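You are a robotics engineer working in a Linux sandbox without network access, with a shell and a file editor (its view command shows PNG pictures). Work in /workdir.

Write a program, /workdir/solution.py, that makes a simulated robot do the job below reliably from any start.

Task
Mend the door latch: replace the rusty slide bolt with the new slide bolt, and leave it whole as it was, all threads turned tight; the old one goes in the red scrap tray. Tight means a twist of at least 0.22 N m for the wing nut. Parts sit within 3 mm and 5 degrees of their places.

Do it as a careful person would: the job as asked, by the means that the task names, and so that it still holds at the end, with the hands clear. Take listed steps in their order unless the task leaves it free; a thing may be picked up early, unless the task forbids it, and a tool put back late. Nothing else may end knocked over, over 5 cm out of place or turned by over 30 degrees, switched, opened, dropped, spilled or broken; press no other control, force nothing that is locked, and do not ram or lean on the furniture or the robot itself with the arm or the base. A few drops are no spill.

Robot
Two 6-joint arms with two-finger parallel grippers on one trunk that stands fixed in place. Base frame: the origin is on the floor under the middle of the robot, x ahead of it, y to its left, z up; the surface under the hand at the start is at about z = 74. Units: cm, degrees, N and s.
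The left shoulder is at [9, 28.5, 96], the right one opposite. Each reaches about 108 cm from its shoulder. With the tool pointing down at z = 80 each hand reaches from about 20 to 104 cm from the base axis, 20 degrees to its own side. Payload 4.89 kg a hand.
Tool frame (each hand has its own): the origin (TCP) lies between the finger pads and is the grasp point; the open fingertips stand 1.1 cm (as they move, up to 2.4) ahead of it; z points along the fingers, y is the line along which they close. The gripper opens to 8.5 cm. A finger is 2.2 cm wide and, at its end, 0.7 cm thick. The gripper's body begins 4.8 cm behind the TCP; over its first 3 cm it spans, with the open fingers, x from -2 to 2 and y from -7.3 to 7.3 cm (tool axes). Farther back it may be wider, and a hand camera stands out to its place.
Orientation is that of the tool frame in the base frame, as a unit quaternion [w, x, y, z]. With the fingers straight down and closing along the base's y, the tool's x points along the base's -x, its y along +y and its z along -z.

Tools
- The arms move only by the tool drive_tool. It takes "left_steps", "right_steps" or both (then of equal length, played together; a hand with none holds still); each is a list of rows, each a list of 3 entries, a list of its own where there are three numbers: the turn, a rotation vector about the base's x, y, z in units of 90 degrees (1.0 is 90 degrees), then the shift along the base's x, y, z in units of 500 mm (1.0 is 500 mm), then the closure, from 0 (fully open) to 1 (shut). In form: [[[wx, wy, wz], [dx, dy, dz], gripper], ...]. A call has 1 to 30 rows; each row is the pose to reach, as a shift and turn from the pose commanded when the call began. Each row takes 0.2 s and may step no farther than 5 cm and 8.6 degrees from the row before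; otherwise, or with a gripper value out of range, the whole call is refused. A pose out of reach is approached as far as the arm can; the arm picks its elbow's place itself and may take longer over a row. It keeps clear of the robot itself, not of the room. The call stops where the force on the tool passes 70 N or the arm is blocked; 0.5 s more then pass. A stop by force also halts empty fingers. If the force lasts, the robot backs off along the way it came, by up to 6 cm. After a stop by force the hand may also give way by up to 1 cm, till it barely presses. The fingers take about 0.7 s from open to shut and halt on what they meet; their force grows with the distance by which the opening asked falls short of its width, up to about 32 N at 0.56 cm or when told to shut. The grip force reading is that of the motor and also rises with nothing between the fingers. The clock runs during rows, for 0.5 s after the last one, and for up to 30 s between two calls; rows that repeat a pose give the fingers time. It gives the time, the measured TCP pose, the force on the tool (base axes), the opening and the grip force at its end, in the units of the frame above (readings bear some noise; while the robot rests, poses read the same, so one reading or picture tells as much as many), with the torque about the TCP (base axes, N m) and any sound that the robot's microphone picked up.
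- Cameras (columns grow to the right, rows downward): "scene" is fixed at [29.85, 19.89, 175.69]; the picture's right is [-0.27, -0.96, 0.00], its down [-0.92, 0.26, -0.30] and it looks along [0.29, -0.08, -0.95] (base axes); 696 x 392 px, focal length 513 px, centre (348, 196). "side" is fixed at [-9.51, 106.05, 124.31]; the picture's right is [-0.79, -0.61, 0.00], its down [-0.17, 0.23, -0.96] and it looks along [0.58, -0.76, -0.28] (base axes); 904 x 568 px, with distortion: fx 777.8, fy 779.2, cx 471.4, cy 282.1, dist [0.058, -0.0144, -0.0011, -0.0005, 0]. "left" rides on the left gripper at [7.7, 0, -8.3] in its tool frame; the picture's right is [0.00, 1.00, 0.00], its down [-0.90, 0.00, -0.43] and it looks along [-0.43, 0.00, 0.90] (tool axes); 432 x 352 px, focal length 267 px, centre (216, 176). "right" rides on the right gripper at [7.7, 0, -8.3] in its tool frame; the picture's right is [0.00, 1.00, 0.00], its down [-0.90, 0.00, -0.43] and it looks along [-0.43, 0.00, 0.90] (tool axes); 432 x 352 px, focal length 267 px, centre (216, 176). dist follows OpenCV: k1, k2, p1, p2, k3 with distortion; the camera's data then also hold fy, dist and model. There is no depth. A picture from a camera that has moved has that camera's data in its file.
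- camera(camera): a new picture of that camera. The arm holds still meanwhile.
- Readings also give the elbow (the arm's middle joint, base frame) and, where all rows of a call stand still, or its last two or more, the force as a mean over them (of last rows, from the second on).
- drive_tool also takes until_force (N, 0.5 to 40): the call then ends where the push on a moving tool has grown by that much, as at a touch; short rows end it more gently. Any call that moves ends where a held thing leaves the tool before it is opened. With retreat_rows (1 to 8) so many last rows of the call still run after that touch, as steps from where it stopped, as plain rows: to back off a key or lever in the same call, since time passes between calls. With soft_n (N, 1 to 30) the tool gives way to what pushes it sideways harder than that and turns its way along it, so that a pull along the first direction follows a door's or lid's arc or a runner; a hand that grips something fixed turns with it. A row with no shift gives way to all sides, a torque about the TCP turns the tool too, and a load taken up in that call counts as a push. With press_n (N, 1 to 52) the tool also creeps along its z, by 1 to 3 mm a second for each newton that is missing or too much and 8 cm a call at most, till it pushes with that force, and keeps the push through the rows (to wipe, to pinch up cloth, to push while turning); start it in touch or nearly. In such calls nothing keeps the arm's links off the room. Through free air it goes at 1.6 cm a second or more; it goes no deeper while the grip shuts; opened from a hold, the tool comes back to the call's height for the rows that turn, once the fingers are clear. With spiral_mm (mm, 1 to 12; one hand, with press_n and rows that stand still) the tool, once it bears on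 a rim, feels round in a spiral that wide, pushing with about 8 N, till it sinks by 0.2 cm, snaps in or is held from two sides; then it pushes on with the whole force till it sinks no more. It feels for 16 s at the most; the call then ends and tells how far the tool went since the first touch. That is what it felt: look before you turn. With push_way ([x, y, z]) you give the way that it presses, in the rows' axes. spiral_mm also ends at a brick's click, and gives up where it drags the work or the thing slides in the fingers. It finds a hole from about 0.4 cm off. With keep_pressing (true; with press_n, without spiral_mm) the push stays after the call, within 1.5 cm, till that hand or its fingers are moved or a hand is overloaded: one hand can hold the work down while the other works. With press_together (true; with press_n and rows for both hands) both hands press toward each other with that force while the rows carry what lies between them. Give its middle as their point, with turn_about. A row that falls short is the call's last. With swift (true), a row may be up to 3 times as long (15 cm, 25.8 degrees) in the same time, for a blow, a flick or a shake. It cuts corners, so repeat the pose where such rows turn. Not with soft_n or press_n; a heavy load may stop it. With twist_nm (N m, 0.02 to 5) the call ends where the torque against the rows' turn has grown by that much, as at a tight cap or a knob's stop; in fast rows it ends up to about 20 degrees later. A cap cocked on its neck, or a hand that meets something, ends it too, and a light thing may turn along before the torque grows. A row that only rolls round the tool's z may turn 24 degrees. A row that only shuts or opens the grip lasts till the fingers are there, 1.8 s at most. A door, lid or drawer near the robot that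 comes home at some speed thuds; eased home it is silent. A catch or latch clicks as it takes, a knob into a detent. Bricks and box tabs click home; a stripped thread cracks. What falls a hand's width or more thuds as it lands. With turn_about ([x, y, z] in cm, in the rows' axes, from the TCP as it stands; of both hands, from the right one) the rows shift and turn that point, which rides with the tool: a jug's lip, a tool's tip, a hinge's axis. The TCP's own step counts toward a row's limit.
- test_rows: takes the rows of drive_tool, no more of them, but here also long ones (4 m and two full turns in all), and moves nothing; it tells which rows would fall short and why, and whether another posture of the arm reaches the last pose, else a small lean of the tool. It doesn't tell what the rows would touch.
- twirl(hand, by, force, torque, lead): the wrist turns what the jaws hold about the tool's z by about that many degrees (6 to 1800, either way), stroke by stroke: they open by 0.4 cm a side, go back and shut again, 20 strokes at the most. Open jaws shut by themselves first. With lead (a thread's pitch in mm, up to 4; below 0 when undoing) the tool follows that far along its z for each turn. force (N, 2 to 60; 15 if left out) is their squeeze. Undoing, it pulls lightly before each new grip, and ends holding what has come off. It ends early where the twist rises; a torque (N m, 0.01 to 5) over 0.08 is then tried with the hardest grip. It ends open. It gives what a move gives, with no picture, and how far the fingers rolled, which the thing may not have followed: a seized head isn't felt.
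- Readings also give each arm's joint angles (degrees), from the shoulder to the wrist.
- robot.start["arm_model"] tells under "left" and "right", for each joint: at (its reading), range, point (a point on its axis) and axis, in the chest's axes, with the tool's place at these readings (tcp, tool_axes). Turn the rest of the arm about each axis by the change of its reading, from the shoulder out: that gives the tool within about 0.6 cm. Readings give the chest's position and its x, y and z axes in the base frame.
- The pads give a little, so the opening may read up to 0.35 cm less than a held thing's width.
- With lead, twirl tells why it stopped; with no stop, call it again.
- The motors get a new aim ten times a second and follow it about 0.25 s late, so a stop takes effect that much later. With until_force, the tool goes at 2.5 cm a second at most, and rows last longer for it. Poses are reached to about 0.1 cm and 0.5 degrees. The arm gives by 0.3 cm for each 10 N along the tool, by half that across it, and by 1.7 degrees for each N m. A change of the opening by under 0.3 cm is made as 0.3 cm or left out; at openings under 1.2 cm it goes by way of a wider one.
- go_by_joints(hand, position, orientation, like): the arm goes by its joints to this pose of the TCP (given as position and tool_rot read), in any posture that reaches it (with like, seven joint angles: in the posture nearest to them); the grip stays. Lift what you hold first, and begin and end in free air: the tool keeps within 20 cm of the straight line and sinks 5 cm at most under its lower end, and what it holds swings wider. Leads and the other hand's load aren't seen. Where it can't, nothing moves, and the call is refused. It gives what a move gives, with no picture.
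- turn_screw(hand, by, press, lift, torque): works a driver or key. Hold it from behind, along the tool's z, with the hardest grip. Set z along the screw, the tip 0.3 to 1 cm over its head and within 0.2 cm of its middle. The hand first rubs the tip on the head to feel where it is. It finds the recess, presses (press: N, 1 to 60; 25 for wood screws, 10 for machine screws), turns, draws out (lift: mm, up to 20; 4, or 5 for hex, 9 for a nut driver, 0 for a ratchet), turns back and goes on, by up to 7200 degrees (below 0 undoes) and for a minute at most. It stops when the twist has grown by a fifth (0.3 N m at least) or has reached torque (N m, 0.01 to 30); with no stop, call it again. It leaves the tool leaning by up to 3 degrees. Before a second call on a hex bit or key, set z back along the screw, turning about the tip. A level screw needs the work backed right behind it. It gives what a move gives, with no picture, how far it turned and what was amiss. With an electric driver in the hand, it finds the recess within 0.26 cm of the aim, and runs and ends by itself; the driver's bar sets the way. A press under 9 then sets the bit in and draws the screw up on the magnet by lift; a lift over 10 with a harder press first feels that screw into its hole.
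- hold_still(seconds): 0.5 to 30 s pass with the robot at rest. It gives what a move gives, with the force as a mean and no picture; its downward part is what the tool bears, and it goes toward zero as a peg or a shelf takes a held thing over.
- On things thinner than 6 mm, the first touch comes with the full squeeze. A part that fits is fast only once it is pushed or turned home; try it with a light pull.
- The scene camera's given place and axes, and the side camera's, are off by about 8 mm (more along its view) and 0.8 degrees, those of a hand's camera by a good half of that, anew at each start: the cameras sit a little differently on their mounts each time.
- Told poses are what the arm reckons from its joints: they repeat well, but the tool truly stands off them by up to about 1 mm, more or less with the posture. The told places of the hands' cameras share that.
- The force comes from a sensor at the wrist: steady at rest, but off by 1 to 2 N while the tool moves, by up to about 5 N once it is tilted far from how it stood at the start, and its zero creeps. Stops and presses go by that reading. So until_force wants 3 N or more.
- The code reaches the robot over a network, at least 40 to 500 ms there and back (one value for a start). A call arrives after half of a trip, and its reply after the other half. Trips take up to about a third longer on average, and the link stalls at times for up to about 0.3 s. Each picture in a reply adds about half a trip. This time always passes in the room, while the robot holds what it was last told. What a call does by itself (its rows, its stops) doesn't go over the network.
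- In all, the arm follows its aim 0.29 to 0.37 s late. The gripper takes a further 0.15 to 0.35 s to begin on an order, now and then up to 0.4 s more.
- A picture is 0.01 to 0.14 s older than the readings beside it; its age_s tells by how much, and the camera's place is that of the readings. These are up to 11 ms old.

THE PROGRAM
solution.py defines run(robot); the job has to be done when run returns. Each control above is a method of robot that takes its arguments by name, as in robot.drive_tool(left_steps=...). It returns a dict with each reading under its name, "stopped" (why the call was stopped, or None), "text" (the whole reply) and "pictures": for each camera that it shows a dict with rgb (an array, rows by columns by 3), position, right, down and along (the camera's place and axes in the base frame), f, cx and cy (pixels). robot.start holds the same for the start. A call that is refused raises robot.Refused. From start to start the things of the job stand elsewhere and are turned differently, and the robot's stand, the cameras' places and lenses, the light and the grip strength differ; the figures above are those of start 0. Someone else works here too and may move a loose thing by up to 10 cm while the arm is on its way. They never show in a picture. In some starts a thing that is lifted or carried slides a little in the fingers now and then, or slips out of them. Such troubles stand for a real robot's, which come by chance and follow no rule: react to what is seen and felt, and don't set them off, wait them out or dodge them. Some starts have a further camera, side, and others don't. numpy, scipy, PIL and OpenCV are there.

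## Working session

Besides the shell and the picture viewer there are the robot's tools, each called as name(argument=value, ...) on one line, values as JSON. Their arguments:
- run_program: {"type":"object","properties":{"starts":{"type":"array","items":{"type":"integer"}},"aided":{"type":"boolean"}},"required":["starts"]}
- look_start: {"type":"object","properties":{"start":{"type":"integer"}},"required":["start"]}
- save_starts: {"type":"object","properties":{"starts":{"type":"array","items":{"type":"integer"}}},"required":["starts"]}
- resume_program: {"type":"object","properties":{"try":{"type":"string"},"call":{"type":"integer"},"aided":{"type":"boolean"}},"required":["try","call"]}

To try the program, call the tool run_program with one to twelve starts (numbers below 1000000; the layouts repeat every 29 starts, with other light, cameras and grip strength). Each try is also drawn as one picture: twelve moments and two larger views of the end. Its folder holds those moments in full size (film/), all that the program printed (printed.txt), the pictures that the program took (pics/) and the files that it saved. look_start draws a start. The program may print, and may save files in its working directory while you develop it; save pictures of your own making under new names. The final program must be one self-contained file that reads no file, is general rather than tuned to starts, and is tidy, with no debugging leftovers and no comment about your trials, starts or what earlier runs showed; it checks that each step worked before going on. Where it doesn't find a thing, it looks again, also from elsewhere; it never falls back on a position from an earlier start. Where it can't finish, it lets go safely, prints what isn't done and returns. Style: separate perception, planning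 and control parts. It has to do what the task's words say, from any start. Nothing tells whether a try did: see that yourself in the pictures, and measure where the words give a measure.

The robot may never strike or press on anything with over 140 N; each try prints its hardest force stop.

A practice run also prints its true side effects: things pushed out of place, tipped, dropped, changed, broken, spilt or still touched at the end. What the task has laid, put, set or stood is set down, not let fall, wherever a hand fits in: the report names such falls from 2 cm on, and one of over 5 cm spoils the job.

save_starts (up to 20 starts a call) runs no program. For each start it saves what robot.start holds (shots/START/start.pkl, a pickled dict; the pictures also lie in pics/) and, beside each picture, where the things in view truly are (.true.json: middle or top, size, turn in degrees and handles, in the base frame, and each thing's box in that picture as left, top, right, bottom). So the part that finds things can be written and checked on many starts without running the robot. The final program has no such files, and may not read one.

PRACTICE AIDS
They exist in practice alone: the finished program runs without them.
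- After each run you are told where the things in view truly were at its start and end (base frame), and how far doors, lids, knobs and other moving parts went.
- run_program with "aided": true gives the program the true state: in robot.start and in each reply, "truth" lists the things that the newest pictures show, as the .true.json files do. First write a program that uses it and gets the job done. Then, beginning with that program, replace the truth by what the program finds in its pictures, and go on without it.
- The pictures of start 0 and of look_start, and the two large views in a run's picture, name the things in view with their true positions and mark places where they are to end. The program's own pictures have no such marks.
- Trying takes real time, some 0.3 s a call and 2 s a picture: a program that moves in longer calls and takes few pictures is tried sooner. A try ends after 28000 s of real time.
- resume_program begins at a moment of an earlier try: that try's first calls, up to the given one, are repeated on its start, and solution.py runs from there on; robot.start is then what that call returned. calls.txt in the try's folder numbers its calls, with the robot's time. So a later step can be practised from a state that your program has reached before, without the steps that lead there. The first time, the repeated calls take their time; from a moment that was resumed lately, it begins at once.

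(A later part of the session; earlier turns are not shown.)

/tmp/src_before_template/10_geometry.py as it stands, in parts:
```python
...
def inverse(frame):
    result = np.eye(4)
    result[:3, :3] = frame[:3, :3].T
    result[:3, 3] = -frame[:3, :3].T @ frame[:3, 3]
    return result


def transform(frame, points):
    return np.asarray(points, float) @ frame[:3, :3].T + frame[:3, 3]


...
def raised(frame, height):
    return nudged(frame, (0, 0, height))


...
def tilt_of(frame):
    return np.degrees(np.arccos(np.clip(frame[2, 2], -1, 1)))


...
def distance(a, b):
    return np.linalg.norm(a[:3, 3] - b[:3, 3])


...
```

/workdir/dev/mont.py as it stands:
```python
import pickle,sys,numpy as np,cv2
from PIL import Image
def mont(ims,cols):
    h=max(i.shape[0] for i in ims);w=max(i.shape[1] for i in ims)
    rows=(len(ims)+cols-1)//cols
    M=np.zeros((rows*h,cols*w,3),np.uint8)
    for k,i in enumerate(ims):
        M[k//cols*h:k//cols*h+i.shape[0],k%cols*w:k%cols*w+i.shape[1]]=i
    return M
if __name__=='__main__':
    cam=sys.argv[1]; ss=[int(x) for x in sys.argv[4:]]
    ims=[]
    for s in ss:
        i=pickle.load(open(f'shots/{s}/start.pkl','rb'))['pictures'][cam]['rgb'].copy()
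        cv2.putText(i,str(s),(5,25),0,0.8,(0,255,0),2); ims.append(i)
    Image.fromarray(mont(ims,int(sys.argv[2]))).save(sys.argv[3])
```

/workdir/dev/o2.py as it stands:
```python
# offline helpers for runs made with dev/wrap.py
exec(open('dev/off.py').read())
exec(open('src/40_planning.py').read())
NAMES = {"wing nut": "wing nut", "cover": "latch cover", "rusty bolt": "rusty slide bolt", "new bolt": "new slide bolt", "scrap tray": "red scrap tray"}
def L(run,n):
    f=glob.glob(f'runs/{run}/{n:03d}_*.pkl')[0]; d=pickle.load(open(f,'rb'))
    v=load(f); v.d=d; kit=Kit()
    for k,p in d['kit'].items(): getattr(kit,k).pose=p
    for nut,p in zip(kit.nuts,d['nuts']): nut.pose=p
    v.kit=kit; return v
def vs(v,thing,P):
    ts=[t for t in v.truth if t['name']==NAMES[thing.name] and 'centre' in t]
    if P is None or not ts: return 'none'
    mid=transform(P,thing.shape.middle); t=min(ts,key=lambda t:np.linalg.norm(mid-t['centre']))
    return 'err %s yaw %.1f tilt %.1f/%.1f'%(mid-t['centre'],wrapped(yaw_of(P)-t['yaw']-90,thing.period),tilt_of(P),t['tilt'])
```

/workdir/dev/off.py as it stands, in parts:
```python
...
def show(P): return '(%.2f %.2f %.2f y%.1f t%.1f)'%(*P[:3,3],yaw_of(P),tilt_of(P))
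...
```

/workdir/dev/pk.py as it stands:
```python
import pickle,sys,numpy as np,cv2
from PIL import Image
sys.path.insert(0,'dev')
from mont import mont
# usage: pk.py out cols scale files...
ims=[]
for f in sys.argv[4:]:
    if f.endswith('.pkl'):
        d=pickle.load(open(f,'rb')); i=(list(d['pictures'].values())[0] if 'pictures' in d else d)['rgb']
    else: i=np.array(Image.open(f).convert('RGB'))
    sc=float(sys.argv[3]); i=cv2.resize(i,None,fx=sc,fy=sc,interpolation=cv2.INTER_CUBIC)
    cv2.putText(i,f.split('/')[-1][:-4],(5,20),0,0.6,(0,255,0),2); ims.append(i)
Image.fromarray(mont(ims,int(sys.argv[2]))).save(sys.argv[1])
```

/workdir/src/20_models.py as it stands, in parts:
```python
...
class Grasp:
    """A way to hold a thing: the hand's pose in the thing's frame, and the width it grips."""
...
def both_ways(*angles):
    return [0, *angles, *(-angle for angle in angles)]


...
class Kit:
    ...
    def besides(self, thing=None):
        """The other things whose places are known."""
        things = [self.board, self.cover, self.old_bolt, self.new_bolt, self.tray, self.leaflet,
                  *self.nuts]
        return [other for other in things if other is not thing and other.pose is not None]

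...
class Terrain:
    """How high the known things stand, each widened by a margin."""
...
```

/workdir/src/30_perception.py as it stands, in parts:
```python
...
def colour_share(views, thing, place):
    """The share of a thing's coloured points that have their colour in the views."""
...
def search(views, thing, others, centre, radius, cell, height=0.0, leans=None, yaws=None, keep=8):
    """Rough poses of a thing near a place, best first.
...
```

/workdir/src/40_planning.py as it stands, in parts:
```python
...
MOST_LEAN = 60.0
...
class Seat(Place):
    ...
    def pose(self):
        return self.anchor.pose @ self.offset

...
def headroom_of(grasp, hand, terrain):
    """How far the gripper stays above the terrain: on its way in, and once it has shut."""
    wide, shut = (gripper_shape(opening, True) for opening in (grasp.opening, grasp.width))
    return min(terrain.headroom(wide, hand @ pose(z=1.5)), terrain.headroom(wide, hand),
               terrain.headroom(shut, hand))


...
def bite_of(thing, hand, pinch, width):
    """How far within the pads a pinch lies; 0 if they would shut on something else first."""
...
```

```bash
cd /workdir; grep "measure_latch \|fits   rusty\|recognise rusty\|locate \|put \|INJECT" runs/020_start341/log.txt | cut -c1-170 | sed -n '1,1p;/INJECT rusty/,$p' | head -40; echo; grep -v "move<\|pic \|turn<\|grip_again" runs/020_start354/log.txt | sed -n '/INJECT/,$p' | cut -c1-190 | tail -70
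```

```text
[43 67] measure_latch True {'right': '(64.59 -5.05 74.00 y-0.1 t0.0) c0.81', 'left': '(64.49 -5.00 74.00 y-0.1 t0.0) c0.91'} cpu 3.4
[326 654] INJECT rusty bolt 8 24 (62.54 -11.69 79.65 y23.1 t0.3)
[329 660] put raised Setback('it slipped in the fingers')
[338 674] locate scrap tray (65.37 -32.44 74.00 y-0.2 t0.0) err [-0.13  0.06  0.  ] yaw -0.2 truetilt 0.0 cpu 0.1
[345 682] fits   rusty bolt n1 0.08 (62.61 -11.72 82.76 y24.3 t3.6) cpu 0.0
[345 682] fits   rusty bolt n8 0.66 (64.61 -4.30 76.69 y-0.9 t0.8) cpu 0.1
[345 682] fits   rusty bolt n16 0.66 (64.61 -4.30 76.68 y-0.9 t0.7) cpu 0.3
[345 682] recognise rusty bolt (64.63 -4.29 76.60 y-0.8 t0.0) cpu 4.2
[352 695] fits   rusty bolt n1 0.65 (64.55 -4.27 76.63 y-0.6 t0.3) cpu 0.0
[352 695] fits   rusty bolt n8 0.65 (64.55 -4.27 76.64 y-0.6 t0.3) cpu 0.1
[352 695] fits   rusty bolt n16 0.65 (64.55 -4.27 76.63 y-0.6 t0.4) cpu 0.3
[352 695] recognise rusty bolt (64.55 -4.27 76.60 y-0.6 t0.0) cpu 4.0
[352 695] locate rusty bolt (64.55 -4.27 76.60 y-0.6 t0.0) err [ 0.05 -0.07  0.  ] yaw 0.4 truetilt 0.0 cpu 8.4
[356 705] fits   rusty bolt n1 0.57 (64.56 -4.26 76.60 y-0.8 t0.0) cpu 0.0
[360 712] fits   rusty bolt n1 0.67 (64.62 -4.27 76.60 y-0.7 t0.0) cpu 0.0
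[364 724]      r move<put 2  (64.11 -32.49 83.42 y0.0 t0.8) w0.39 F [-0.2  1.5 -4.4] M [-0.23 -0.03 -0.01]  
[365 730]      r feel<put 30 {'until_force': 3} (64.08 -32.49 78.55 y0.0 t0.7) w0.39 F [ 0.1  0.6 -3.3] M [-0.09  0.01  0.01] stopped in row 27 (right hand): the force on
[365 730] put rusty bolt True (65.39 -32.43 74.47 y90.0 t0.3) cpu 0.2
[375 744] locate scrap tray (65.40 -32.43 74.00 y-0.2 t0.0) err [-0.1   0.07  0.  ] yaw -0.2 truetilt 0.0 cpu 0.1
[382 752] fits   rusty bolt n1 0.49 (65.35 -32.47 74.44 y89.8 t0.1) cpu 0.0
[382 752] fits   rusty bolt n8 0.49 (65.35 -32.47 74.44 y89.8 t0.1) cpu 0.1
[382 752] fits   rusty bolt n16 0.50 (65.35 -32.42 74.43 y89.8 t6.4) cpu 0.3
[382 752] recognise rusty bolt None cpu 4.0
[388 766] fits   rusty bolt n0 0.00 None cpu 0.0
[388 766] fits   rusty bolt n8 0.52 (65.33 -32.52 74.56 y89.6 t0.7) cpu 0.1
[388 766] fits   rusty bolt n16 0.52 (65.33 -32.52 74.56 y89.6 t0.6) cpu 0.2
[388 766] recognise rusty bolt (65.32 -32.51 74.40 y89.6 t0.0) cpu 3.9
[395 778] fits   rusty bolt n1 0.47 (65.35 -32.45 74.42 y89.7 t0.2) cpu 0.0
[395 778] fits   rusty bolt n8 0.47 (65.35 -32.45 74.42 y89.7 t0.2) cpu 0.1
[395 778] fits   rusty bolt n16 0.47 (65.35 -32.40 74.39 y89.7 t6.1) cpu 0.3
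[395 778] recognise rusty bolt None cpu 4.2
[401 793] fits   rusty bolt n0 0.00 None cpu 0.0
[401 793] fits   rusty bolt n8 0.57 (65.34 -32.52 74.48 y89.6 t0.5) cpu 0.1
[401 793] fits   rusty bolt n16 0.57 (65.34 -32.52 74.48 y89.6 t0.4) cpu 0.3
[401 793] recognise rusty bolt (65.33 -32.51 74.40 y89.6 t0.0) cpu 4.0
[408 804] fits   rusty bolt n1 0.47 (65.34 -32.50 74.45 y89.7 t0.1) cpu 0.0
[408 804] fits   rusty bolt n8 0.47 (65.34 -32.50 74.45 y89.7 t0.1) cpu 0.2
[408 804] fits   rusty bolt n16 0.48 (65.33 -32.45 74.44 y89.7 t6.5) cpu 0.3
[408 804] recognise rusty bolt None cpu 4.4
[414 819] fits   rusty bolt n0 0.00 None cpu 0.0

[289 545] fits   wing nut n16 0.68 (65.45 -9.64 77.49 y116.8 t103.8) cpu 0.2
[289 545] recognise wing nut (65.45 -9.64 77.49 y116.8 t103.8) cpu 1.5
[289 545] locate wing nut (65.45 -9.64 77.49 y116.8 t103.8) err [0.02 0.07 0.13] yaw -14.2 truetilt 101.0 cpu 1.6
[289 545] plan Spot wing nut -> None cpu 0.4
[289 545] plan Spot wing nut -> None cpu 0.5
[291 557]      l feel<drag_clear 23 {'until_force': 3} (64.83 -8.89 80.38 y29.7 t0.2) w0.00 F [-0.4 -0.3  1.4] M [ 0.01 -0.03  0.05] stopped in row 23 (left hand): the force on the tool chan
[292 563]      l drag_clear<transfer 24 {'press_n': 6} (61.98 -9.44 79.19 y29.8 t0.5) w0.00 F [3.1 0.8 5.5] M [ 0.03 -0.03  0.06]  
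[295 567]      l set_opening<let_go 3  (61.98 -9.42 83.08 y29.7 t0.5) w2.49 F [-0.5  0.1 -0.1] M [ 0.02 -0.06  0.03]  
[296 568]      l let_go<bring 3  (61.98 -9.42 87.13 y29.7 t0.5) w2.49 F [-0.1 -0.1 -0.3] M [0.02 0.01 0.01]  
[304 576] fits   wing nut n1 0.60 (65.49 -9.79 77.15 y114.2 t94.6) cpu 0.0
[304 576] fits   wing nut n8 0.38 (65.20 -9.84 75.61 y80.1 t16.6) cpu 0.1
[304 576] fits   wing nut n16 0.62 (65.49 -9.77 77.21 y111.2 t93.3) cpu 0.2
[304 576] recognise wing nut (65.49 -9.77 77.21 y111.2 t93.3) cpu 1.5
[304 576] locate wing nut (65.49 -9.77 77.21 y111.2 t93.3) err [ 0.05 -0.02  0.05] yaw -16.8 truetilt 90.0 cpu 1.6
[304 576] plan Spot wing nut -> None cpu 0.4
[304 576] plan Spot wing nut -> None cpu 0.5
[306 586]      l feel<drag_clear 23 {'until_force': 3} (64.35 -8.93 80.29 y0.0 t0.2) w0.00 F [-0.4 -0.1  0.8] M [ 0.04 -0.06  0.03] stopped in row 23 (left hand): the force on the tool chang
[307 592]      l drag_clear<transfer 24 {'press_n': 6} (61.50 -9.53 79.16 y0.0 t0.5) w0.00 F [3.4 0.9 6. ] M [ 0.01 -0.02  0.06]  
[310 596]      l set_opening<let_go 3  (61.58 -9.53 83.10 y0.0 t0.5) w2.49 F [-0.3 -0.3 -0.4] M [ 0.06 -0.03  0.04]  
[311 598]      l let_go<bring 3  (61.56 -9.48 87.11 y0.0 t0.5) w2.49 F [ 0.1 -0.2 -0.4] M [0.04 0.03 0.02]  
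[319 604] fits   wing nut n1 0.68 (65.44 -9.58 77.47 y120.7 t100.9) cpu 0.0
[319 604] fits   wing nut n8 0.30 (65.41 -9.42 75.72 y75.6 t2.3) cpu 0.1
[319 604] fits   wing nut n16 0.68 (65.43 -9.60 77.63 y117.5 t106.4) cpu 0.2
[319 604] recognise wing nut (65.44 -9.58 77.45 y123.6 t100.6) cpu 1.5
[319 604] locate wing nut (65.44 -9.58 77.45 y123.6 t100.6) err [0.07 0.11 0.16] yaw -9.4 truetilt 102.0 cpu 1.6
[321 604] plan Spot wing nut -> ('left', '(-1.89 -0.07 0.33 y179.7 t100.7)', np.float64(4.1), '(-14.00 -14.00 0.66 y90.0 t52.7)') cpu 0.4
[323 609] fits   wing nut n1 0.69 (65.43 -9.61 77.45 y122.4 t100.6) cpu 0.0
[325 612]      l feel<pick 8 {'until_force': 5} (64.92 -9.16 79.24 y-49.3 t6.9) w5.64 F [-0.3 -0.3  0.6] M [ 0.04 -0.03  0.05]  
[326 614]      l set_opening<pick 3  (65.12 -8.99 79.59 y-49.2 t7.4) w2.76 F [3.6 4.7 5.9] M [ 0.18 -0.17  0.05]  
[327 614] fits   wing nut n1 0.16 (65.68 -9.47 77.51 y122.2 t100.6) cpu 0.0
[327 614] pick wing nut held (0.67 -0.01 -2.10 y-179.6 t100.6) err [0.4  0.58 0.21] yaw -14.6 truetilt 94.0 cpu 0.1
[328 617]      l feel<carry 10 {'until_force': 14} (64.70 -9.01 80.94 y-49.4 t6.6) w0.00 F [-0.9 -0.1  0.4] M [ 0.02 -0.11  0.02] stopped in row 6 (left hand): the held thing left the tool; 
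[328 617] put raised Setback('it slipped in the fingers')
[329 618]      l set_opening<let_go 3  (64.72 -9.06 80.97 y-49.4 t6.6) w2.49 F [-0.4  0.  -0.1] M [ 0.01 -0.07  0.02]  
[330 620]      l let_go<bring 3  (64.34 -9.41 84.92 y-49.4 t6.6) w2.49 F [-0.6  0.1 -0.4] M [ 0.   -0.09  0.03]  
[339 629] fits   wing nut n1 0.24 (65.25 -8.91 79.51 y169.2 t110.2) cpu 0.0
[339 629] fits   wing nut n8 0.35 (65.33 -8.90 75.67 y50.6 t5.7) cpu 0.1
[339 629] fits   wing nut n16 0.58 (65.72 -8.95 77.27 y-174.4 t94.6) cpu 0.2
[339 629] recognise wing nut (65.72 -8.95 77.27 y-174.4 t94.6) cpu 1.5
[346 635] fits   wing nut n1 0.62 (65.77 -8.90 77.32 y-166.8 t98.2) cpu 0.0
[346 635] fits   wing nut n8 0.34 (65.39 -8.73 75.99 y48.7 t4.7) cpu 0.1
[346 635] fits   wing nut n16 0.62 (65.78 -8.92 77.25 y-170.1 t98.0) cpu 0.2
[346 635] recognise wing nut (65.75 -8.82 77.64 y-164.1 t106.7) cpu 1.7
[346 635] locate wing nut (65.75 -8.82 77.64 y-164.1 t106.7) err [0.14 0.05 0.23] yaw 24.9 truetilt 90.0 cpu 3.4
[346 635] plan Spot wing nut -> None cpu 0.8
[346 635] plan Spot wing nut -> None cpu 0.8
[348 646]      l feel<drag_clear 23 {'until_force': 3} (64.71 -8.75 80.32 y29.8 t0.1) w0.00 F [-0.6  0.   0.1] M [ 0.03 -0.1   0.06]  
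[350 650]      l set_opening<let_go 3  (64.70 -8.75 84.29 y29.8 t0.1) w2.49 F [ 0.1 -0.3 -0.1] M [0.06 0.02 0.05]  
[351 651]      l let_go<bring 3  (64.70 -8.77 88.27 y29.8 t0.1) w2.49 F [-0.3 -0.5 -0.2] M [ 0.07 -0.03  0.03]  
[358 658] fits   wing nut n1 0.57 (65.77 -8.95 77.22 y-171.8 t99.5) cpu 0.0
[358 658] fits   wing nut n8 0.31 (65.23 -8.66 76.06 y60.7 t13.6) cpu 0.1
[358 658] fits   wing nut n16 0.59 (65.73 -8.93 77.09 y6.0 t92.5) cpu 0.2
[358 658] recognise wing nut (65.73 -8.93 77.09 y6.0 t92.5) cpu 1.6
[358 658] locate wing nut (65.73 -8.93 77.09 y6.0 t92.5) err [ 0.08  0.01 -0.06] yaw 15.0 truetilt 90.0 cpu 1.7
[358 658] plan Spot wing nut -> None cpu 0.8
[358 658] plan Spot wing nut -> None cpu 0.8
[360 669]      l feel<drag_clear 23 {'until_force': 3} (64.68 -8.79 80.29 y-30.0 t0.0) w0.00 F [-0.2  0.2  1.9] M [ 0.01 -0.01  0.06] stopped in row 23 (left hand): the force on the tool cha
[361 675]      l drag_clear<transfer 24 {'press_n': 6} (62.22 -10.51 79.21 y-30.0 t0.0) w0.00 F [0.2 0.4 2.7] M [ 0.04 -0.08  0.06]  
[364 679]      l set_opening<let_go 3  (62.24 -10.56 83.21 y-30.0 t0.0) w2.49 F [-0.9  0.4 -0.3] M [-0.06 -0.12  0.03]  
[365 681]      l let_go<bring 3  (62.21 -10.55 87.26 y-30.1 t0.0) w2.49 F [-0.6  0.3  0. ] M [-0.02 -0.07  0.04]  
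[373 687] fits   wing nut n1 0.25 (65.52 -8.53 76.74 y26.6 t60.3) cpu 0.0
[373 687] fits   wing nut n8 0.40 (64.86 -9.86 75.59 y80.3 t19.5) cpu 0.1
[373 687] fits   wing nut n16 0.74 (65.29 -9.73 77.22 y149.7 t91.5) cpu 0.2
[373 687] recognise wing nut (65.29 -9.73 77.22 y149.7 t91.5) cpu 1.9
[380 695] fits   wing nut n1 0.64 (65.30 -9.77 77.23 y149.4 t93.4) cpu 0.0
[380 695] fits   wing nut n8 0.39 (65.12 -9.77 75.63 y99.3 t6.3) cpu 0.1
[380 695] fits   wing nut n16 0.65 (65.30 -9.77 77.23 y149.5 t93.4) cpu 0.2
[380 695] recognise wing nut (65.30 -9.77 77.23 y149.5 t93.4) cpu 2.0
[380 695] locate wing nut (65.30 -9.77 77.23 y149.5 t93.4) err [ 0.07 -0.02  0.07] yaw -18.5 truetilt 90.0 cpu 4.0
[380 695] bring raised Failure('the wing nut did not get to its place')
```

```bash
cd /workdir; grep "INJECT\|] locate wing\|] plan\|raised\|drag_clear<\|set_opening<pick" runs/020_start354/log.txt | cut -c1-190 | head -60; ls runs/020_start354/*.pkl | tail -22 | xargs -n1 basename | tr '\n' ' '; grep -n "pic " runs/020_start341/log.txt | awk -F'[][ ]' '$2>=375 && $2<=402' | cut -c1-80
```

```text
[66 86] locate wing nut (65.14 0.04 77.72 y-0.3 t0.0) err [ 0.04  0.04 -0.02] yaw -0.3 truetilt 0.0 cpu 0.1
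[68 86] plan Spot wing nut -> ('left', '(0.00 0.00 2.72 y90.0 t0.0)', 1.67, '(-22.00 -14.00 0.00 y0.0 t0.0)') cpu 0.1
[73 95]      l set_opening<pick 3  (65.16 0.02 80.43 y89.7 t0.2) w1.68 F [0.2 0.  0.2] M [-0.01  0.04  0.03]  
[104 198] INJECT wing nut 15 17 (49.69 -12.17 75.69 y0.0 t0.2)
[107 203] put raised Setback('it slipped in the fingers')
[124 224] locate wing nut (49.74 -12.16 74.00 y5.2 t0.0) err [ 0.14  0.04 -0.04] yaw 0.2 truetilt 0.0 cpu 1.3
[131 231] locate wing nut (73.97 0.05 77.72 y-0.4 t0.0) err [ 0.07  0.05 -0.02] yaw -0.4 truetilt 0.0 cpu 0.2
[133 231] plan Spot wing nut -> ('left', '(0.00 0.00 2.72 y90.0 t0.0)', 1.67, '(-14.00 -14.00 0.00 y0.0 t0.0)') cpu 0.1
[138 241]      l set_opening<pick 3  (73.98 0.03 80.40 y89.5 t0.1) w1.68 F [-0.6 -0.1  0.5] M [0.04 0.05 0.05]  
[169 341] INJECT wing nut 6 17 (68.20 -4.29 81.83 y0.0 t0.2)
[172 346] put raised Setback('it slipped in the fingers')
[188 366] locate wing nut (66.70 -9.33 77.35 y139.7 t95.0) err [ 0.04 -0.03  0.16] yaw 19.7 truetilt 90.0 cpu 3.2
[188 366] plan Spot wing nut -> None cpu 0.7
[188 366] plan Spot wing nut -> None cpu 0.6
[191 382]      l drag_clear<transfer 24 {'press_n': 6} (63.15 -8.57 79.89 y0.2 t0.3) w0.00 F [-0.3  0.7  0.8] M [-0.05 -0.01  0.06]  
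[209 402] locate wing nut (65.41 -9.58 77.19 y104.0 t91.9) err [0.1  0.05 0.05] yaw -15.0 truetilt 90.0 cpu 3.9
[209 402] plan Spot wing nut -> None cpu 0.6
[209 402] plan Spot wing nut -> None cpu 0.6
[212 417]      l drag_clear<transfer 24 {'press_n': 6} (62.12 -9.26 79.20 y-60.1 t0.5) w0.00 F [3.4 1.4 6.1] M [ 0.13 -0.04  0.  ]  
[224 430] locate wing nut (65.33 -9.81 77.25 y94.5 t94.4) err [ 0.14 -0.03  0.07] yaw -17.5 truetilt 90.0 cpu 1.9
[224 430] plan Spot wing nut -> None cpu 0.7
[224 430] plan Spot wing nut -> None cpu 0.7
[227 449]      l drag_clear<transfer 24 {'press_n': 6} (61.52 -9.46 79.18 y60.0 t0.2) w0.00 F [3.4 0.6 5.1] M [0.05 0.   0.05]  
[239 462] locate wing nut (65.27 -9.59 77.55 y105.6 t106.7) err [0.07 0.04 0.14] yaw -10.4 truetilt 105.0 cpu 2.4
[242 462] plan Spot wing nut -> ('left', '(-1.93 -0.10 0.50 y-179.6 t106.8)', np.float64(4.1), '(-14.00 -14.00 0.63 y-90.0 t48.8)') cpu 0.9
[247 475]      l set_opening<pick 3  (65.13 -8.66 79.67 y-66.0 t7.5) w2.76 F [6.9 1.1 5.7] M [ 0.09 -0.22  0.03]  
[249 476] put raised Setback('it slipped in the fingers')
[259 487] locate wing nut (65.54 -9.76 77.23 y109.1 t92.3) err [ 0.12 -0.01  0.09] yaw -17.9 truetilt 90.0 cpu 1.8
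[259 487] plan Spot wing nut -> None cpu 0.6
[259 487] plan Spot wing nut -> None cpu 0.6
[262 504]      l drag_clear<transfer 24 {'press_n': 6} (61.62 -9.53 79.20 y-30.0 t0.7) w0.00 F [4.  1.  7.4] M [ 0.06 -0.08  0.03]  
[274 516] locate wing nut (65.51 -9.79 77.27 y108.2 t94.1) err [ 0.1  -0.03  0.1 ] yaw -19.8 truetilt 90.0 cpu 1.6
[274 516] plan Spot wing nut -> None cpu 0.5
[274 516] plan Spot wing nut -> None cpu 0.5
[277 533]      l drag_clear<transfer 24 {'press_n': 6} (61.54 -9.56 79.17 y0.0 t0.5) w0.00 F [3.2 0.9 6.1] M [ 0.05 -0.02  0.  ]  
[289 545] locate wing nut (65.45 -9.64 77.49 y116.8 t103.8) err [0.02 0.07 0.13] yaw -14.2 truetilt 101.0 cpu 1.6
[289 545] plan Spot wing nut -> None cpu 0.4
[289 545] plan Spot wing nut -> None cpu 0.5
[292 563]      l drag_clear<transfer 24 {'press_n': 6} (61.98 -9.44 79.19 y29.8 t0.5) w0.00 F [3.1 0.8 5.5] M [ 0.03 -0.03  0.06]  
[304 576] locate wing nut (65.49 -9.77 77.21 y111.2 t93.3) err [ 0.05 -0.02  0.05] yaw -16.8 truetilt 90.0 cpu 1.6
[304 576] plan Spot wing nut -> None cpu 0.4
[304 576] plan Spot wing nut -> None cpu 0.5
[307 592]      l drag_clear<transfer 24 {'press_n': 6} (61.50 -9.53 79.16 y0.0 t0.5) w0.00 F [3.4 0.9 6. ] M [ 0.01 -0.02  0.06]  
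[319 604] locate wing nut (65.44 -9.58 77.45 y123.6 t100.6) err [0.07 0.11 0.16] yaw -9.4 truetilt 102.0 cpu 1.6
[321 604] plan Spot wing nut -> ('left', '(-1.89 -0.07 0.33 y179.7 t100.7)', np.float64(4.1), '(-14.00 -14.00 0.66 y90.0 t52.7)') cpu 0.4
[326 614]      l set_opening<pick 3  (65.12 -8.99 79.59 y-49.2 t7.4) w2.76 F [3.6 4.7 5.9] M [ 0.18 -0.17  0.05]  
[328 617] put raised Setback('it slipped in the fingers')
[346 635] locate wing nut (65.75 -8.82 77.64 y-164.1 t106.7) err [0.14 0.05 0.23] yaw 24.9 truetilt 90.0 cpu 3.4
[346 635] plan Spot wing nut -> None cpu 0.8
[346 635] plan Spot wing nut -> None cpu 0.8
[358 658] locate wing nut (65.73 -8.93 77.09 y6.0 t92.5) err [ 0.08  0.01 -0.06] yaw 15.0 truetilt 90.0 cpu 1.7
[358 658] plan Spot wing nut -> None cpu 0.8
[358 658] plan Spot wing nut -> None cpu 0.8
[361 675]      l drag_clear<transfer 24 {'press_n': 6} (62.22 -10.51 79.21 y-30.0 t0.0) w0.00 F [0.2 0.4 2.7] M [ 0.04 -0.08  0.06]  
[380 695] locate wing nut (65.30 -9.77 77.23 y149.5 t93.4) err [ 0.07 -0.02  0.07] yaw -18.5 truetilt 90.0 cpu 4.0
[380 695] bring raised Failure('the wing nut did not get to its place')
045_confirm_l.pkl 046_confirm_l.pkl 047_confirm_l.pkl 048_confirm_l.pkl 049_confirm_l.pkl 050_confirm_l.pkl 051_confirm_l.pkl 052_confirm_l.pkl 053_confirm_l.pkl 054_confirm_l.pkl 055_pick_l.pkl 056_pick_l.pkl 057_confirm_l.pkl 058_confirm_l.pkl 059_confirm_l.pkl 060_confirm_l.pkl 061_confirm_l.pkl 062_confirm_l.pkl 063_confirm_l.pkl 064_confirm_l.pkl 065_confirm_l.pkl 066_confirm_l.pkl 427:[375 744]    pic 076_confirm_r.pkl
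432:[379 747]    pic 077_confirm_r.pkl
434:[382 752]    pic 078_confirm_r.pkl
440:[385 761]    pic 079_locate_r.pkl
442:[388 766]    pic 080_locate_r.pkl
448:[392 774]    pic 081_confirm_r.pkl
450:[395 778]    pic 082_confirm_r.pkl
456:[398 788]    pic 083_locate_r.pkl
458:[401 793]    pic 084_locate_r.pkl
```

```bash
cd /workdir; python3 dev/pk.py /tmp/a.png 2 2 runs/020_start341/077* runs/020_start341/078* runs/020_start354/051* runs/020_start354/052*
```

```text
(no output)
```

View /tmp/a.png

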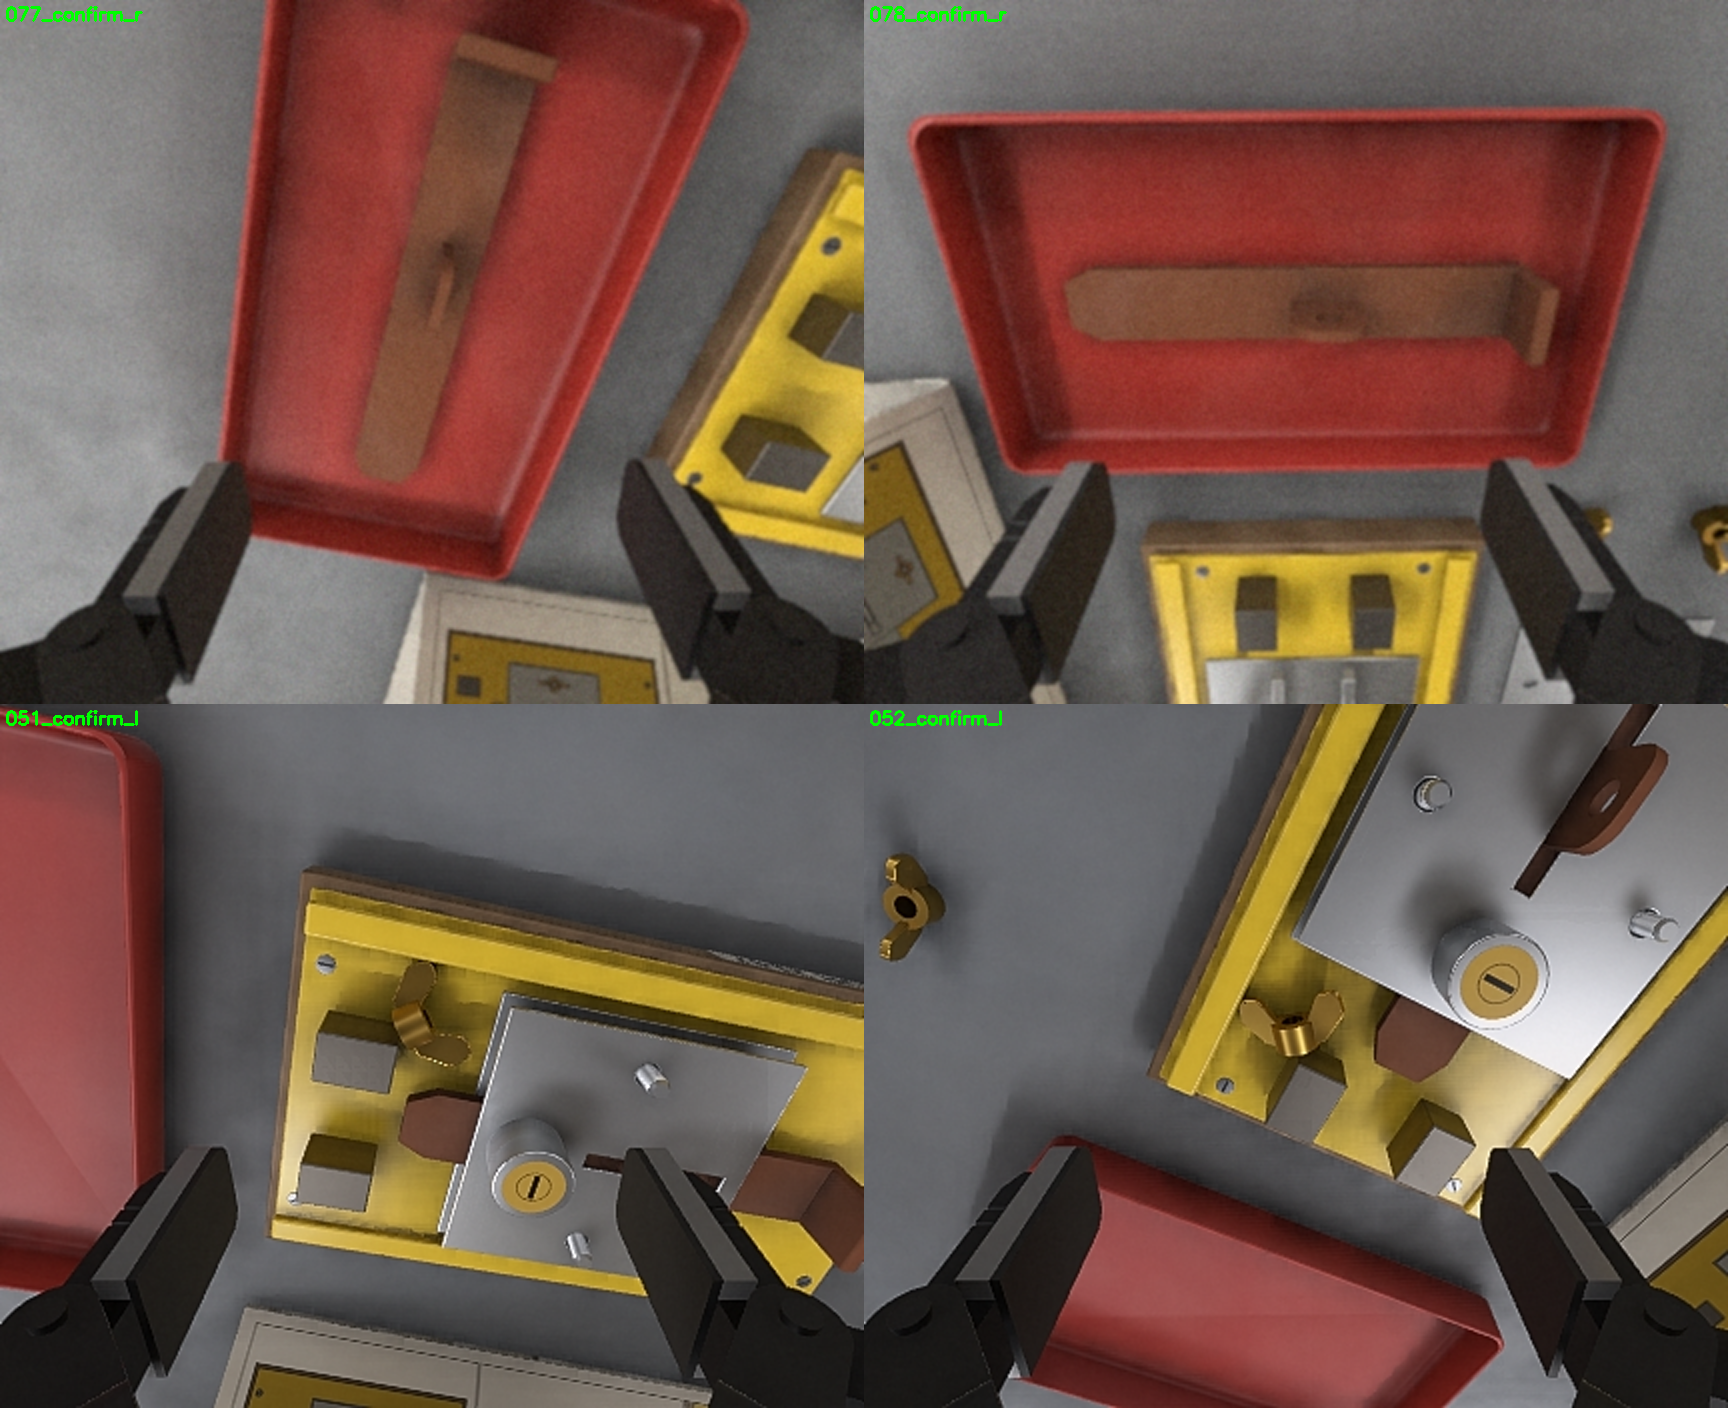

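```bash
cd /workdir; cat > /tmp/t15.py <<'EOF'
exec(open('dev/o2.py').read())
import os,re
# colour share of the rusty bolt / tray / cover where they were recognised
for d in sorted(glob.glob('runs/019_start*')+glob.glob('runs/020_start*')):
    run=os.path.basename(d); last=[]; out={}
    for l in open(d+'/log.txt'):
        m=re.search(r'pic (\d+)_(\w+)_(\w)\.pkl',l)
        if m: last.append((int(m[1]),m[2],m[3]))
        m=re.search(r'\] fits   (.*?) n1 (\S+) \((\S+) (\S+) (\S+) y(\S+) t(\S+)\)',l)
        if m and last[-1][1]=='confirm' and m[1] in('rusty bolt','scrap tray','cover') and float(m[7])<3 and float(m[2])>.45:
            V=[L(run,last[-2][0]),L(run,last[-1][0])]; k=V[1].kit; P=pose(*map(float,m.groups()[2:6]))
            th={'cover':k.cover,'rusty bolt':k.old_bolt,'scrap tray':k.tray}[m[1]]
            name='in tray' if th is k.old_bolt and P[2,3]<75 else m[1]
            out.setdefault(name,[]).append((float(m[2]),colour_share(V,th,P)))
    print(run,' | '.join('%s s%.2f c%.2f'%(n,min(a for a,b in v),min(b for a,b in v)) for n,v in sorted(out.items())))
EOF
python3 /tmp/t15.py
```

```text
019_start335 cover s0.82 c1.00 | in tray s0.65 c1.00 | rusty bolt s0.66 c1.00 | scrap tray s0.65 c1.00
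019_start341 cover s0.72 c1.00 | in tray s0.49 c1.00 | rusty bolt s0.50 c1.00 | scrap tray s0.50 c1.00
019_start344 cover s0.80 c1.00 | in tray s0.74 c1.00 | rusty bolt s0.67 c1.00 | scrap tray s0.64 c1.00
019_start345 cover s0.69 c1.00 | in tray s0.71 c1.00 | rusty bolt s0.60 c1.00 | scrap tray s0.65 c1.00
019_start346 cover s0.74 c1.00 | in tray s0.53 c1.00 | rusty bolt s0.57 c1.00 | scrap tray s0.54 c1.00
019_start347 cover s0.79 c1.00 | in tray s0.66 c1.00 | rusty bolt s0.64 c1.00 | scrap tray s0.64 c1.00
019_start348 cover s0.72 c1.00 | in tray s0.67 c1.00 | rusty bolt s0.56 c1.00 | scrap tray s0.62 c1.00
019_start349 cover s0.83 c1.00 | in tray s0.74 c1.00 | rusty bolt s0.68 c1.00 | scrap tray s0.56 c1.00
019_start350 cover s0.80 c1.00 | in tray s0.56 c1.00 | rusty bolt s0.61 c1.00 | scrap tray s0.60 c1.00
019_start351 cover s0.84 c1.00 | in tray s0.68 c1.00 | rusty bolt s0.65 c1.00 | scrap tray s0.62 c1.00
019_start352 cover s0.84 c1.00 | in tray s0.71 c1.00 | rusty bolt s0.67 c1.00 | scrap tray s0.63 c1.00
019_start353 cover s0.70 c1.00 | in tray s0.50 c1.00 | rusty bolt s0.55 c1.00 | scrap tray s0.53 c1.00
020_start341 cover s0.90 c1.00 | in tray s0.47 c1.00 | rusty bolt s0.64 c1.00 | scrap tray s0.55 c1.00
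020_start354 scrap tray s0.60 c1.00
020_start355 cover s0.76 c0.00 | in tray s0.78 c1.00 | rusty bolt s0.68 c1.00 | scrap tray s0.67 c1.00
020_start356 cover s0.80 c1.00 | in tray s0.63 c1.00 | rusty bolt s0.64 c1.00 | scrap tray s0.62 c1.00
020_start357 cover s0.80 c1.00 | in tray s0.82 c1.00 | rusty bolt s0.71 c1.00 | scrap tray s0.65 c1.00
020_start358 cover s0.82 c1.00 | in tray s0.56 c1.00 | rusty bolt s0.63 c1.00 | scrap tray s0.64 c1.00
020_start359 cover s0.78 c1.00 | in tray s0.70 c1.00 | rusty bolt s0.63 c1.00 | scrap tray s0.59 c0.94
020_start360 cover s0.81 c1.00 | in tray s0.72 c1.00 | rusty bolt s0.63 c1.00 | scrap tray s0.66 c1.00
020_start361 cover s0.79 c1.00 | in tray s0.78 c1.00 | rusty bolt s0.63 c1.00 | scrap tray s0.63 c1.00
020_start362 cover s0.77 c1.00 | in tray s0.68 c1.00 | rusty bolt s0.63 c1.00 | scrap tray s0.61 c0.94
020_start363 cover s0.78 c1.00 | in tray s0.79 c1.00 | rusty bolt s0.67 c1.00 | scrap tray s0.63 c1.00
020_start364 cover s0.78 c1.00 | in tray s0.57 c1.00 | rusty bolt s0.65 c1.00 | scrap tray s0.64 c1.00
```

```bash
cd /workdir; cat > /tmp/t16.py <<'EOF'
exec(open('dev/o2.py').read())
def grasps(thing, terrain, turns, plays=(1.5,0.7)):
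    for pinch, way in itertools.product(thing.pinches, (1,)):
        contacts = transform(thing.pose, pinch)
        x, y, z = way * (contacts[1] - contacts[0])
        yaw, slope = np.degrees([np.arctan2(-x, y), np.arctan2(z, np.hypot(x, y))])
        rolls = {roll for roll in (0, round(slope / 2), round(slope)) if abs(slope - roll) < 25}
        for roll, lean, aside, play, turn in itertools.product(rolls, both_ways(15, 33, 46), both_ways(0.4, 0.8), plays, turns):
            hand = pose(*contacts.mean(0), yaw+turn, 0, roll) @ pose(pitch=lean) @ pose(aside, 0, 1.4)
            if tilt_of(hand) > MOST_LEAN: continue
            width = round(abs(hand[:3, 1] @ (x, y, z)), 1)
            grasp = Grasp(hand, pinch.mean(0), width, play=play)
            hand = raised(hand, max(-headroom_of(grasp, hand, terrain), 0))
            bite = bite_of(thing, inverse(thing.pose) @ hand, pinch, width)
            if bite>0: yield round(bite,2),width,roll,round(slope),lean,aside,play,turn
seen=[]
for f in sorted(glob.glob('runs/020_start354/*.pkl'))[36:]:
    v=L('020_start354',int(f.split('/')[-1][:3])); k=v.kit; th=k.nuts[1]
    if th.pose[2,3]>78 or any(distance(th.pose,p)<1e-6 for p in seen): continue
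    seen.append(th.pose); print(f[-20:],show(inverse(k.board.pose)@th.pose))
    for margin,turns in ((0.2,[0]),(0.2,both_ways(12,24)),(0,[0]),(0,both_ways(12,24))):
        T=Terrain(k.besides(th),margin); G=sorted(grasps(th,T,turns),reverse=True)
        print('    ',margin,len(turns),len(G),[tuple(map(float,g)) for g in G[:2]])
EOF
python3 /tmp/t16.py
```

```text
54/037_confirm_l.pkl (-4.13 -9.61 3.18 y107.5 t91.4)
     0.2 1 0 []
     0.2 5 0 []
     0 1 0 []
     0 5 0 []
54/039_confirm_l.pkl (-4.14 -9.65 3.19 y104.2 t91.9)
     0.2 1 0 []
     0.2 5 0 []
     0 1 0 []
     0 5 0 []
54/041_confirm_l.pkl (-4.22 -9.88 3.25 y94.7 t94.4)
     0.2 1 0 []
     0.2 5 0 []
     0 1 0 []
     0 5 0 []
rt354/043_pick_l.pkl (-4.28 -9.66 3.55 y105.8 t106.7)
     0.2 1 7 [(0.03, 4.1, -4.0, -7.0, 15.0, -0.8, 1.5, 0.0), (0.03, 4.1, -4.0, -7.0, 15.0, -0.8, 0.7, 0.0)]
     0.2 5 21 [(0.06, 4.0, -4.0, -7.0, 0.0, 0.0, 1.5, -12.0), (0.06, 4.0, -4.0, -7.0, 0.0, 0.0, 0.7, -12.0)]
     0 1 14 [(0.06, 4.1, -4.0, -7.0, 15.0, -0.8, 1.5, 0.0), (0.06, 4.1, -4.0, -7.0, 15.0, -0.8, 0.7, 0.0)]
     0 5 36 [(0.11, 3.7, 0.0, -7.0, 0.0, 0.0, 0.7, -24.0), (0.06, 4.1, -4.0, -7.0, 15.0, -0.8, 1.5, 0.0)]
rt354/044_pick_l.pkl (-4.27 -9.73 3.55 y104.1 t106.7)
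     0.2 1 8 [(0.03, 4.1, -4.0, -7.0, 15.0, -0.8, 1.5, 0.0), (0.03, 4.1, -4.0, -7.0, 15.0, -0.8, 0.7, 0.0)]
     0.2 5 20 [(0.06, 4.0, -4.0, -7.0, 0.0, 0.0, 1.5, -12.0), (0.06, 4.0, -4.0, -7.0, 0.0, 0.0, 0.7, -12.0)]
     0 1 16 [(0.06, 4.1, -4.0, -7.0, 15.0, -0.8, 1.5, 0.0), (0.06, 4.1, -4.0, -7.0, 15.0, -0.8, 0.7, 0.0)]
     0 5 43 [(0.11, 3.7, 0.0, -7.0, 0.0, 0.0, 0.7, -24.0), (0.07, 4.0, -4.0, -7.0, -15.0, 0.4, 1.5, -12.0)]
54/047_confirm_l.pkl (-4.01 -9.84 3.23 y109.3 t92.3)
     0.2 1 0 []
     0.2 5 0 []
     0 1 0 []
     0 5 0 []
54/049_confirm_l.pkl (-4.03 -9.86 3.27 y108.4 t94.1)
     0.2 1 0 []
     0.2 5 0 []
     0 1 0 []
     0 5 0 []
54/051_confirm_l.pkl (-4.10 -9.71 3.49 y117.0 t103.8)
     0.2 1 0 []
     0.2 5 0 []
     0 1 0 []
     0 5 0 []
54/053_confirm_l.pkl (-4.06 -9.84 3.21 y111.4 t93.3)
     0.2 1 0 []
     0.2 5 0 []
     0 1 0 []
     0 5 0 []
rt354/055_pick_l.pkl (-4.11 -9.65 3.45 y123.8 t100.6)
     0.2 1 2 [(0.09, 4.1, -7.0, -7.0, 0.0, -0.8, 1.5, 0.0), (0.06, 4.1, -7.0, -7.0, 15.0, -0.8, 1.5, 0.0)]
     0.2 5 11 [(0.19, 3.7, 0.0, -7.0, 0.0, 0.0, 0.7, -24.0), (0.15, 3.7, -3.0, -7.0, 0.0, 0.0, 1.5, -24.0)]
     0 1 11 [(0.11, 4.1, -7.0, -7.0, 15.0, -0.8, 1.5, 0.0), (0.11, 4.1, -7.0, -7.0, 15.0, -0.8, 0.7, 0.0)]
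     0 5 28 [(0.19, 3.9, 0.0, -7.0, 0.0, -0.4, 0.7, -12.0), (0.19, 3.7, 0.0, -7.0, 0.0, 0.0, 0.7, -24.0)]
rt354/056_pick_l.pkl (-4.12 -9.69 3.45 y122.6 t100.6)
     0.2 1 3 [(0.09, 4.1, -7.0, -7.0, 0.0, -0.8, 1.5, 0.0), (0.06, 4.1, -7.0, -7.0, 15.0, -0.8, 1.5, 0.0)]
     0.2 5 14 [(0.19, 3.7, 0.0, -7.0, 0.0, 0.0, 0.7, -24.0), (0.15, 3.7, -3.0, -7.0, 0.0, 0.0, 1.5, -24.0)]
     0 1 10 [(0.13, 4.1, -3.0, -7.0, 15.0, -0.8, 0.7, 0.0), (0.11, 4.1, -7.0, -7.0, 15.0, -0.8, 1.5, 0.0)]
     0 5 27 [(0.19, 3.9, 0.0, -7.0, 0.0, -0.4, 0.7, -12.0), (0.19, 3.7, 0.0, -7.0, 0.0, 0.0, 0.7, -24.0)]
54/059_confirm_l.pkl (-3.83 -9.02 3.27 y-174.2 t94.6)
     0.2 1 12 [(0.3, 1.9, 0.0, -5.0, 0.0, 0.8, 1.5, 0.0), (0.3, 1.9, 0.0, -5.0, 0.0, 0.8, 0.7, 0.0)]
     0.2 5 27 [(0.36, 1.9, 0.0, -5.0, 0.0, 0.4, 1.5, 12.0), (0.36, 1.9, 0.0, -5.0, 0.0, 0.4, 0.7, 12.0)]
     0 1 19 [(0.4, 1.9, 0.0, -5.0, 0.0, 0.4, 0.7, 0.0), (0.3, 1.9, 0.0, -5.0, 0.0, 0.8, 1.5, 0.0)]
     0 5 45 [(0.46, 1.9, 0.0, -5.0, 0.0, 0.4, 1.5, 12.0), (0.41, 1.9, -2.0, -5.0, 0.0, 0.4, 1.5, 12.0)]
54/061_confirm_l.pkl (-3.80 -8.89 3.64 y-163.9 t106.7)
     0.2 1 17 [(0.3, 1.9, 0.0, -17.0, 0.0, 0.8, 1.5, 0.0), (0.3, 1.9, 0.0, -17.0, 0.0, 0.8, 0.7, 0.0)]
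     0.2 5 27 [(0.3, 1.9, 0.0, -17.0, 0.0, 0.8, 1.5, 0.0), (0.3, 1.9, 0.0, -17.0, 0.0, 0.8, 0.7, 0.0)]
     0 1 35 [(0.43, 1.9, 0.0, -17.0, 0.0, 0.4, 1.5, 0.0), (0.4, 1.9, -8.0, -17.0, -15.0, 0.4, 0.7, 0.0)]
     0 5 47 [(0.43, 1.9, 0.0, -17.0, 0.0, 0.4, 1.5, 0.0), (0.4, 1.9, -8.0, -17.0, -15.0, 0.4, 0.7, 0.0)]
54/063_confirm_l.pkl (-3.82 -9.00 3.09 y6.2 t92.5)
     0.2 1 10 [(0.25, 1.9, 0.0, -2.0, 0.0, 0.8, 1.5, 0.0), (0.25, 1.9, 0.0, -2.0, 0.0, 0.8, 0.7, 0.0)]
     0.2 5 22 [(0.25, 1.9, 0.0, -2.0, 0.0, 0.8, 1.5, 0.0), (0.25, 1.9, 0.0, -2.0, 0.0, 0.8, 0.7, 0.0)]
     0 1 16 [(0.3, 1.9, 0.0, -2.0, 0.0, 0.8, 1.5, 0.0), (0.3, 1.9, -1.0, -2.0, 0.0, 0.8, 1.5, 0.0)]
     0 5 34 [(0.35, 1.9, 0.0, -2.0, 0.0, 0.4, 1.5, 12.0), (0.32, 1.9, -1.0, -2.0, 0.0, 0.4, 1.5, 12.0)]
54/065_confirm_l.pkl (-4.26 -9.80 3.22 y149.9 t91.5)
     0.2 1 0 []
     0.2 5 0 []
     0 1 11 [(0.16, 4.0, -9.0, -18.0, 0.0, -0.8, 0.7, 0.0), (0.14, 4.0, -9.0, -18.0, 15.0, -0.8, 0.7, 0.0)]
     0 5 22 [(0.18, 3.9, -9.0, -18.0, 0.0, -0.4, 0.7, 12.0), (0.16, 4.0, -9.0, -18.0, 0.0, -0.8, 0.7, 0.0)]
```

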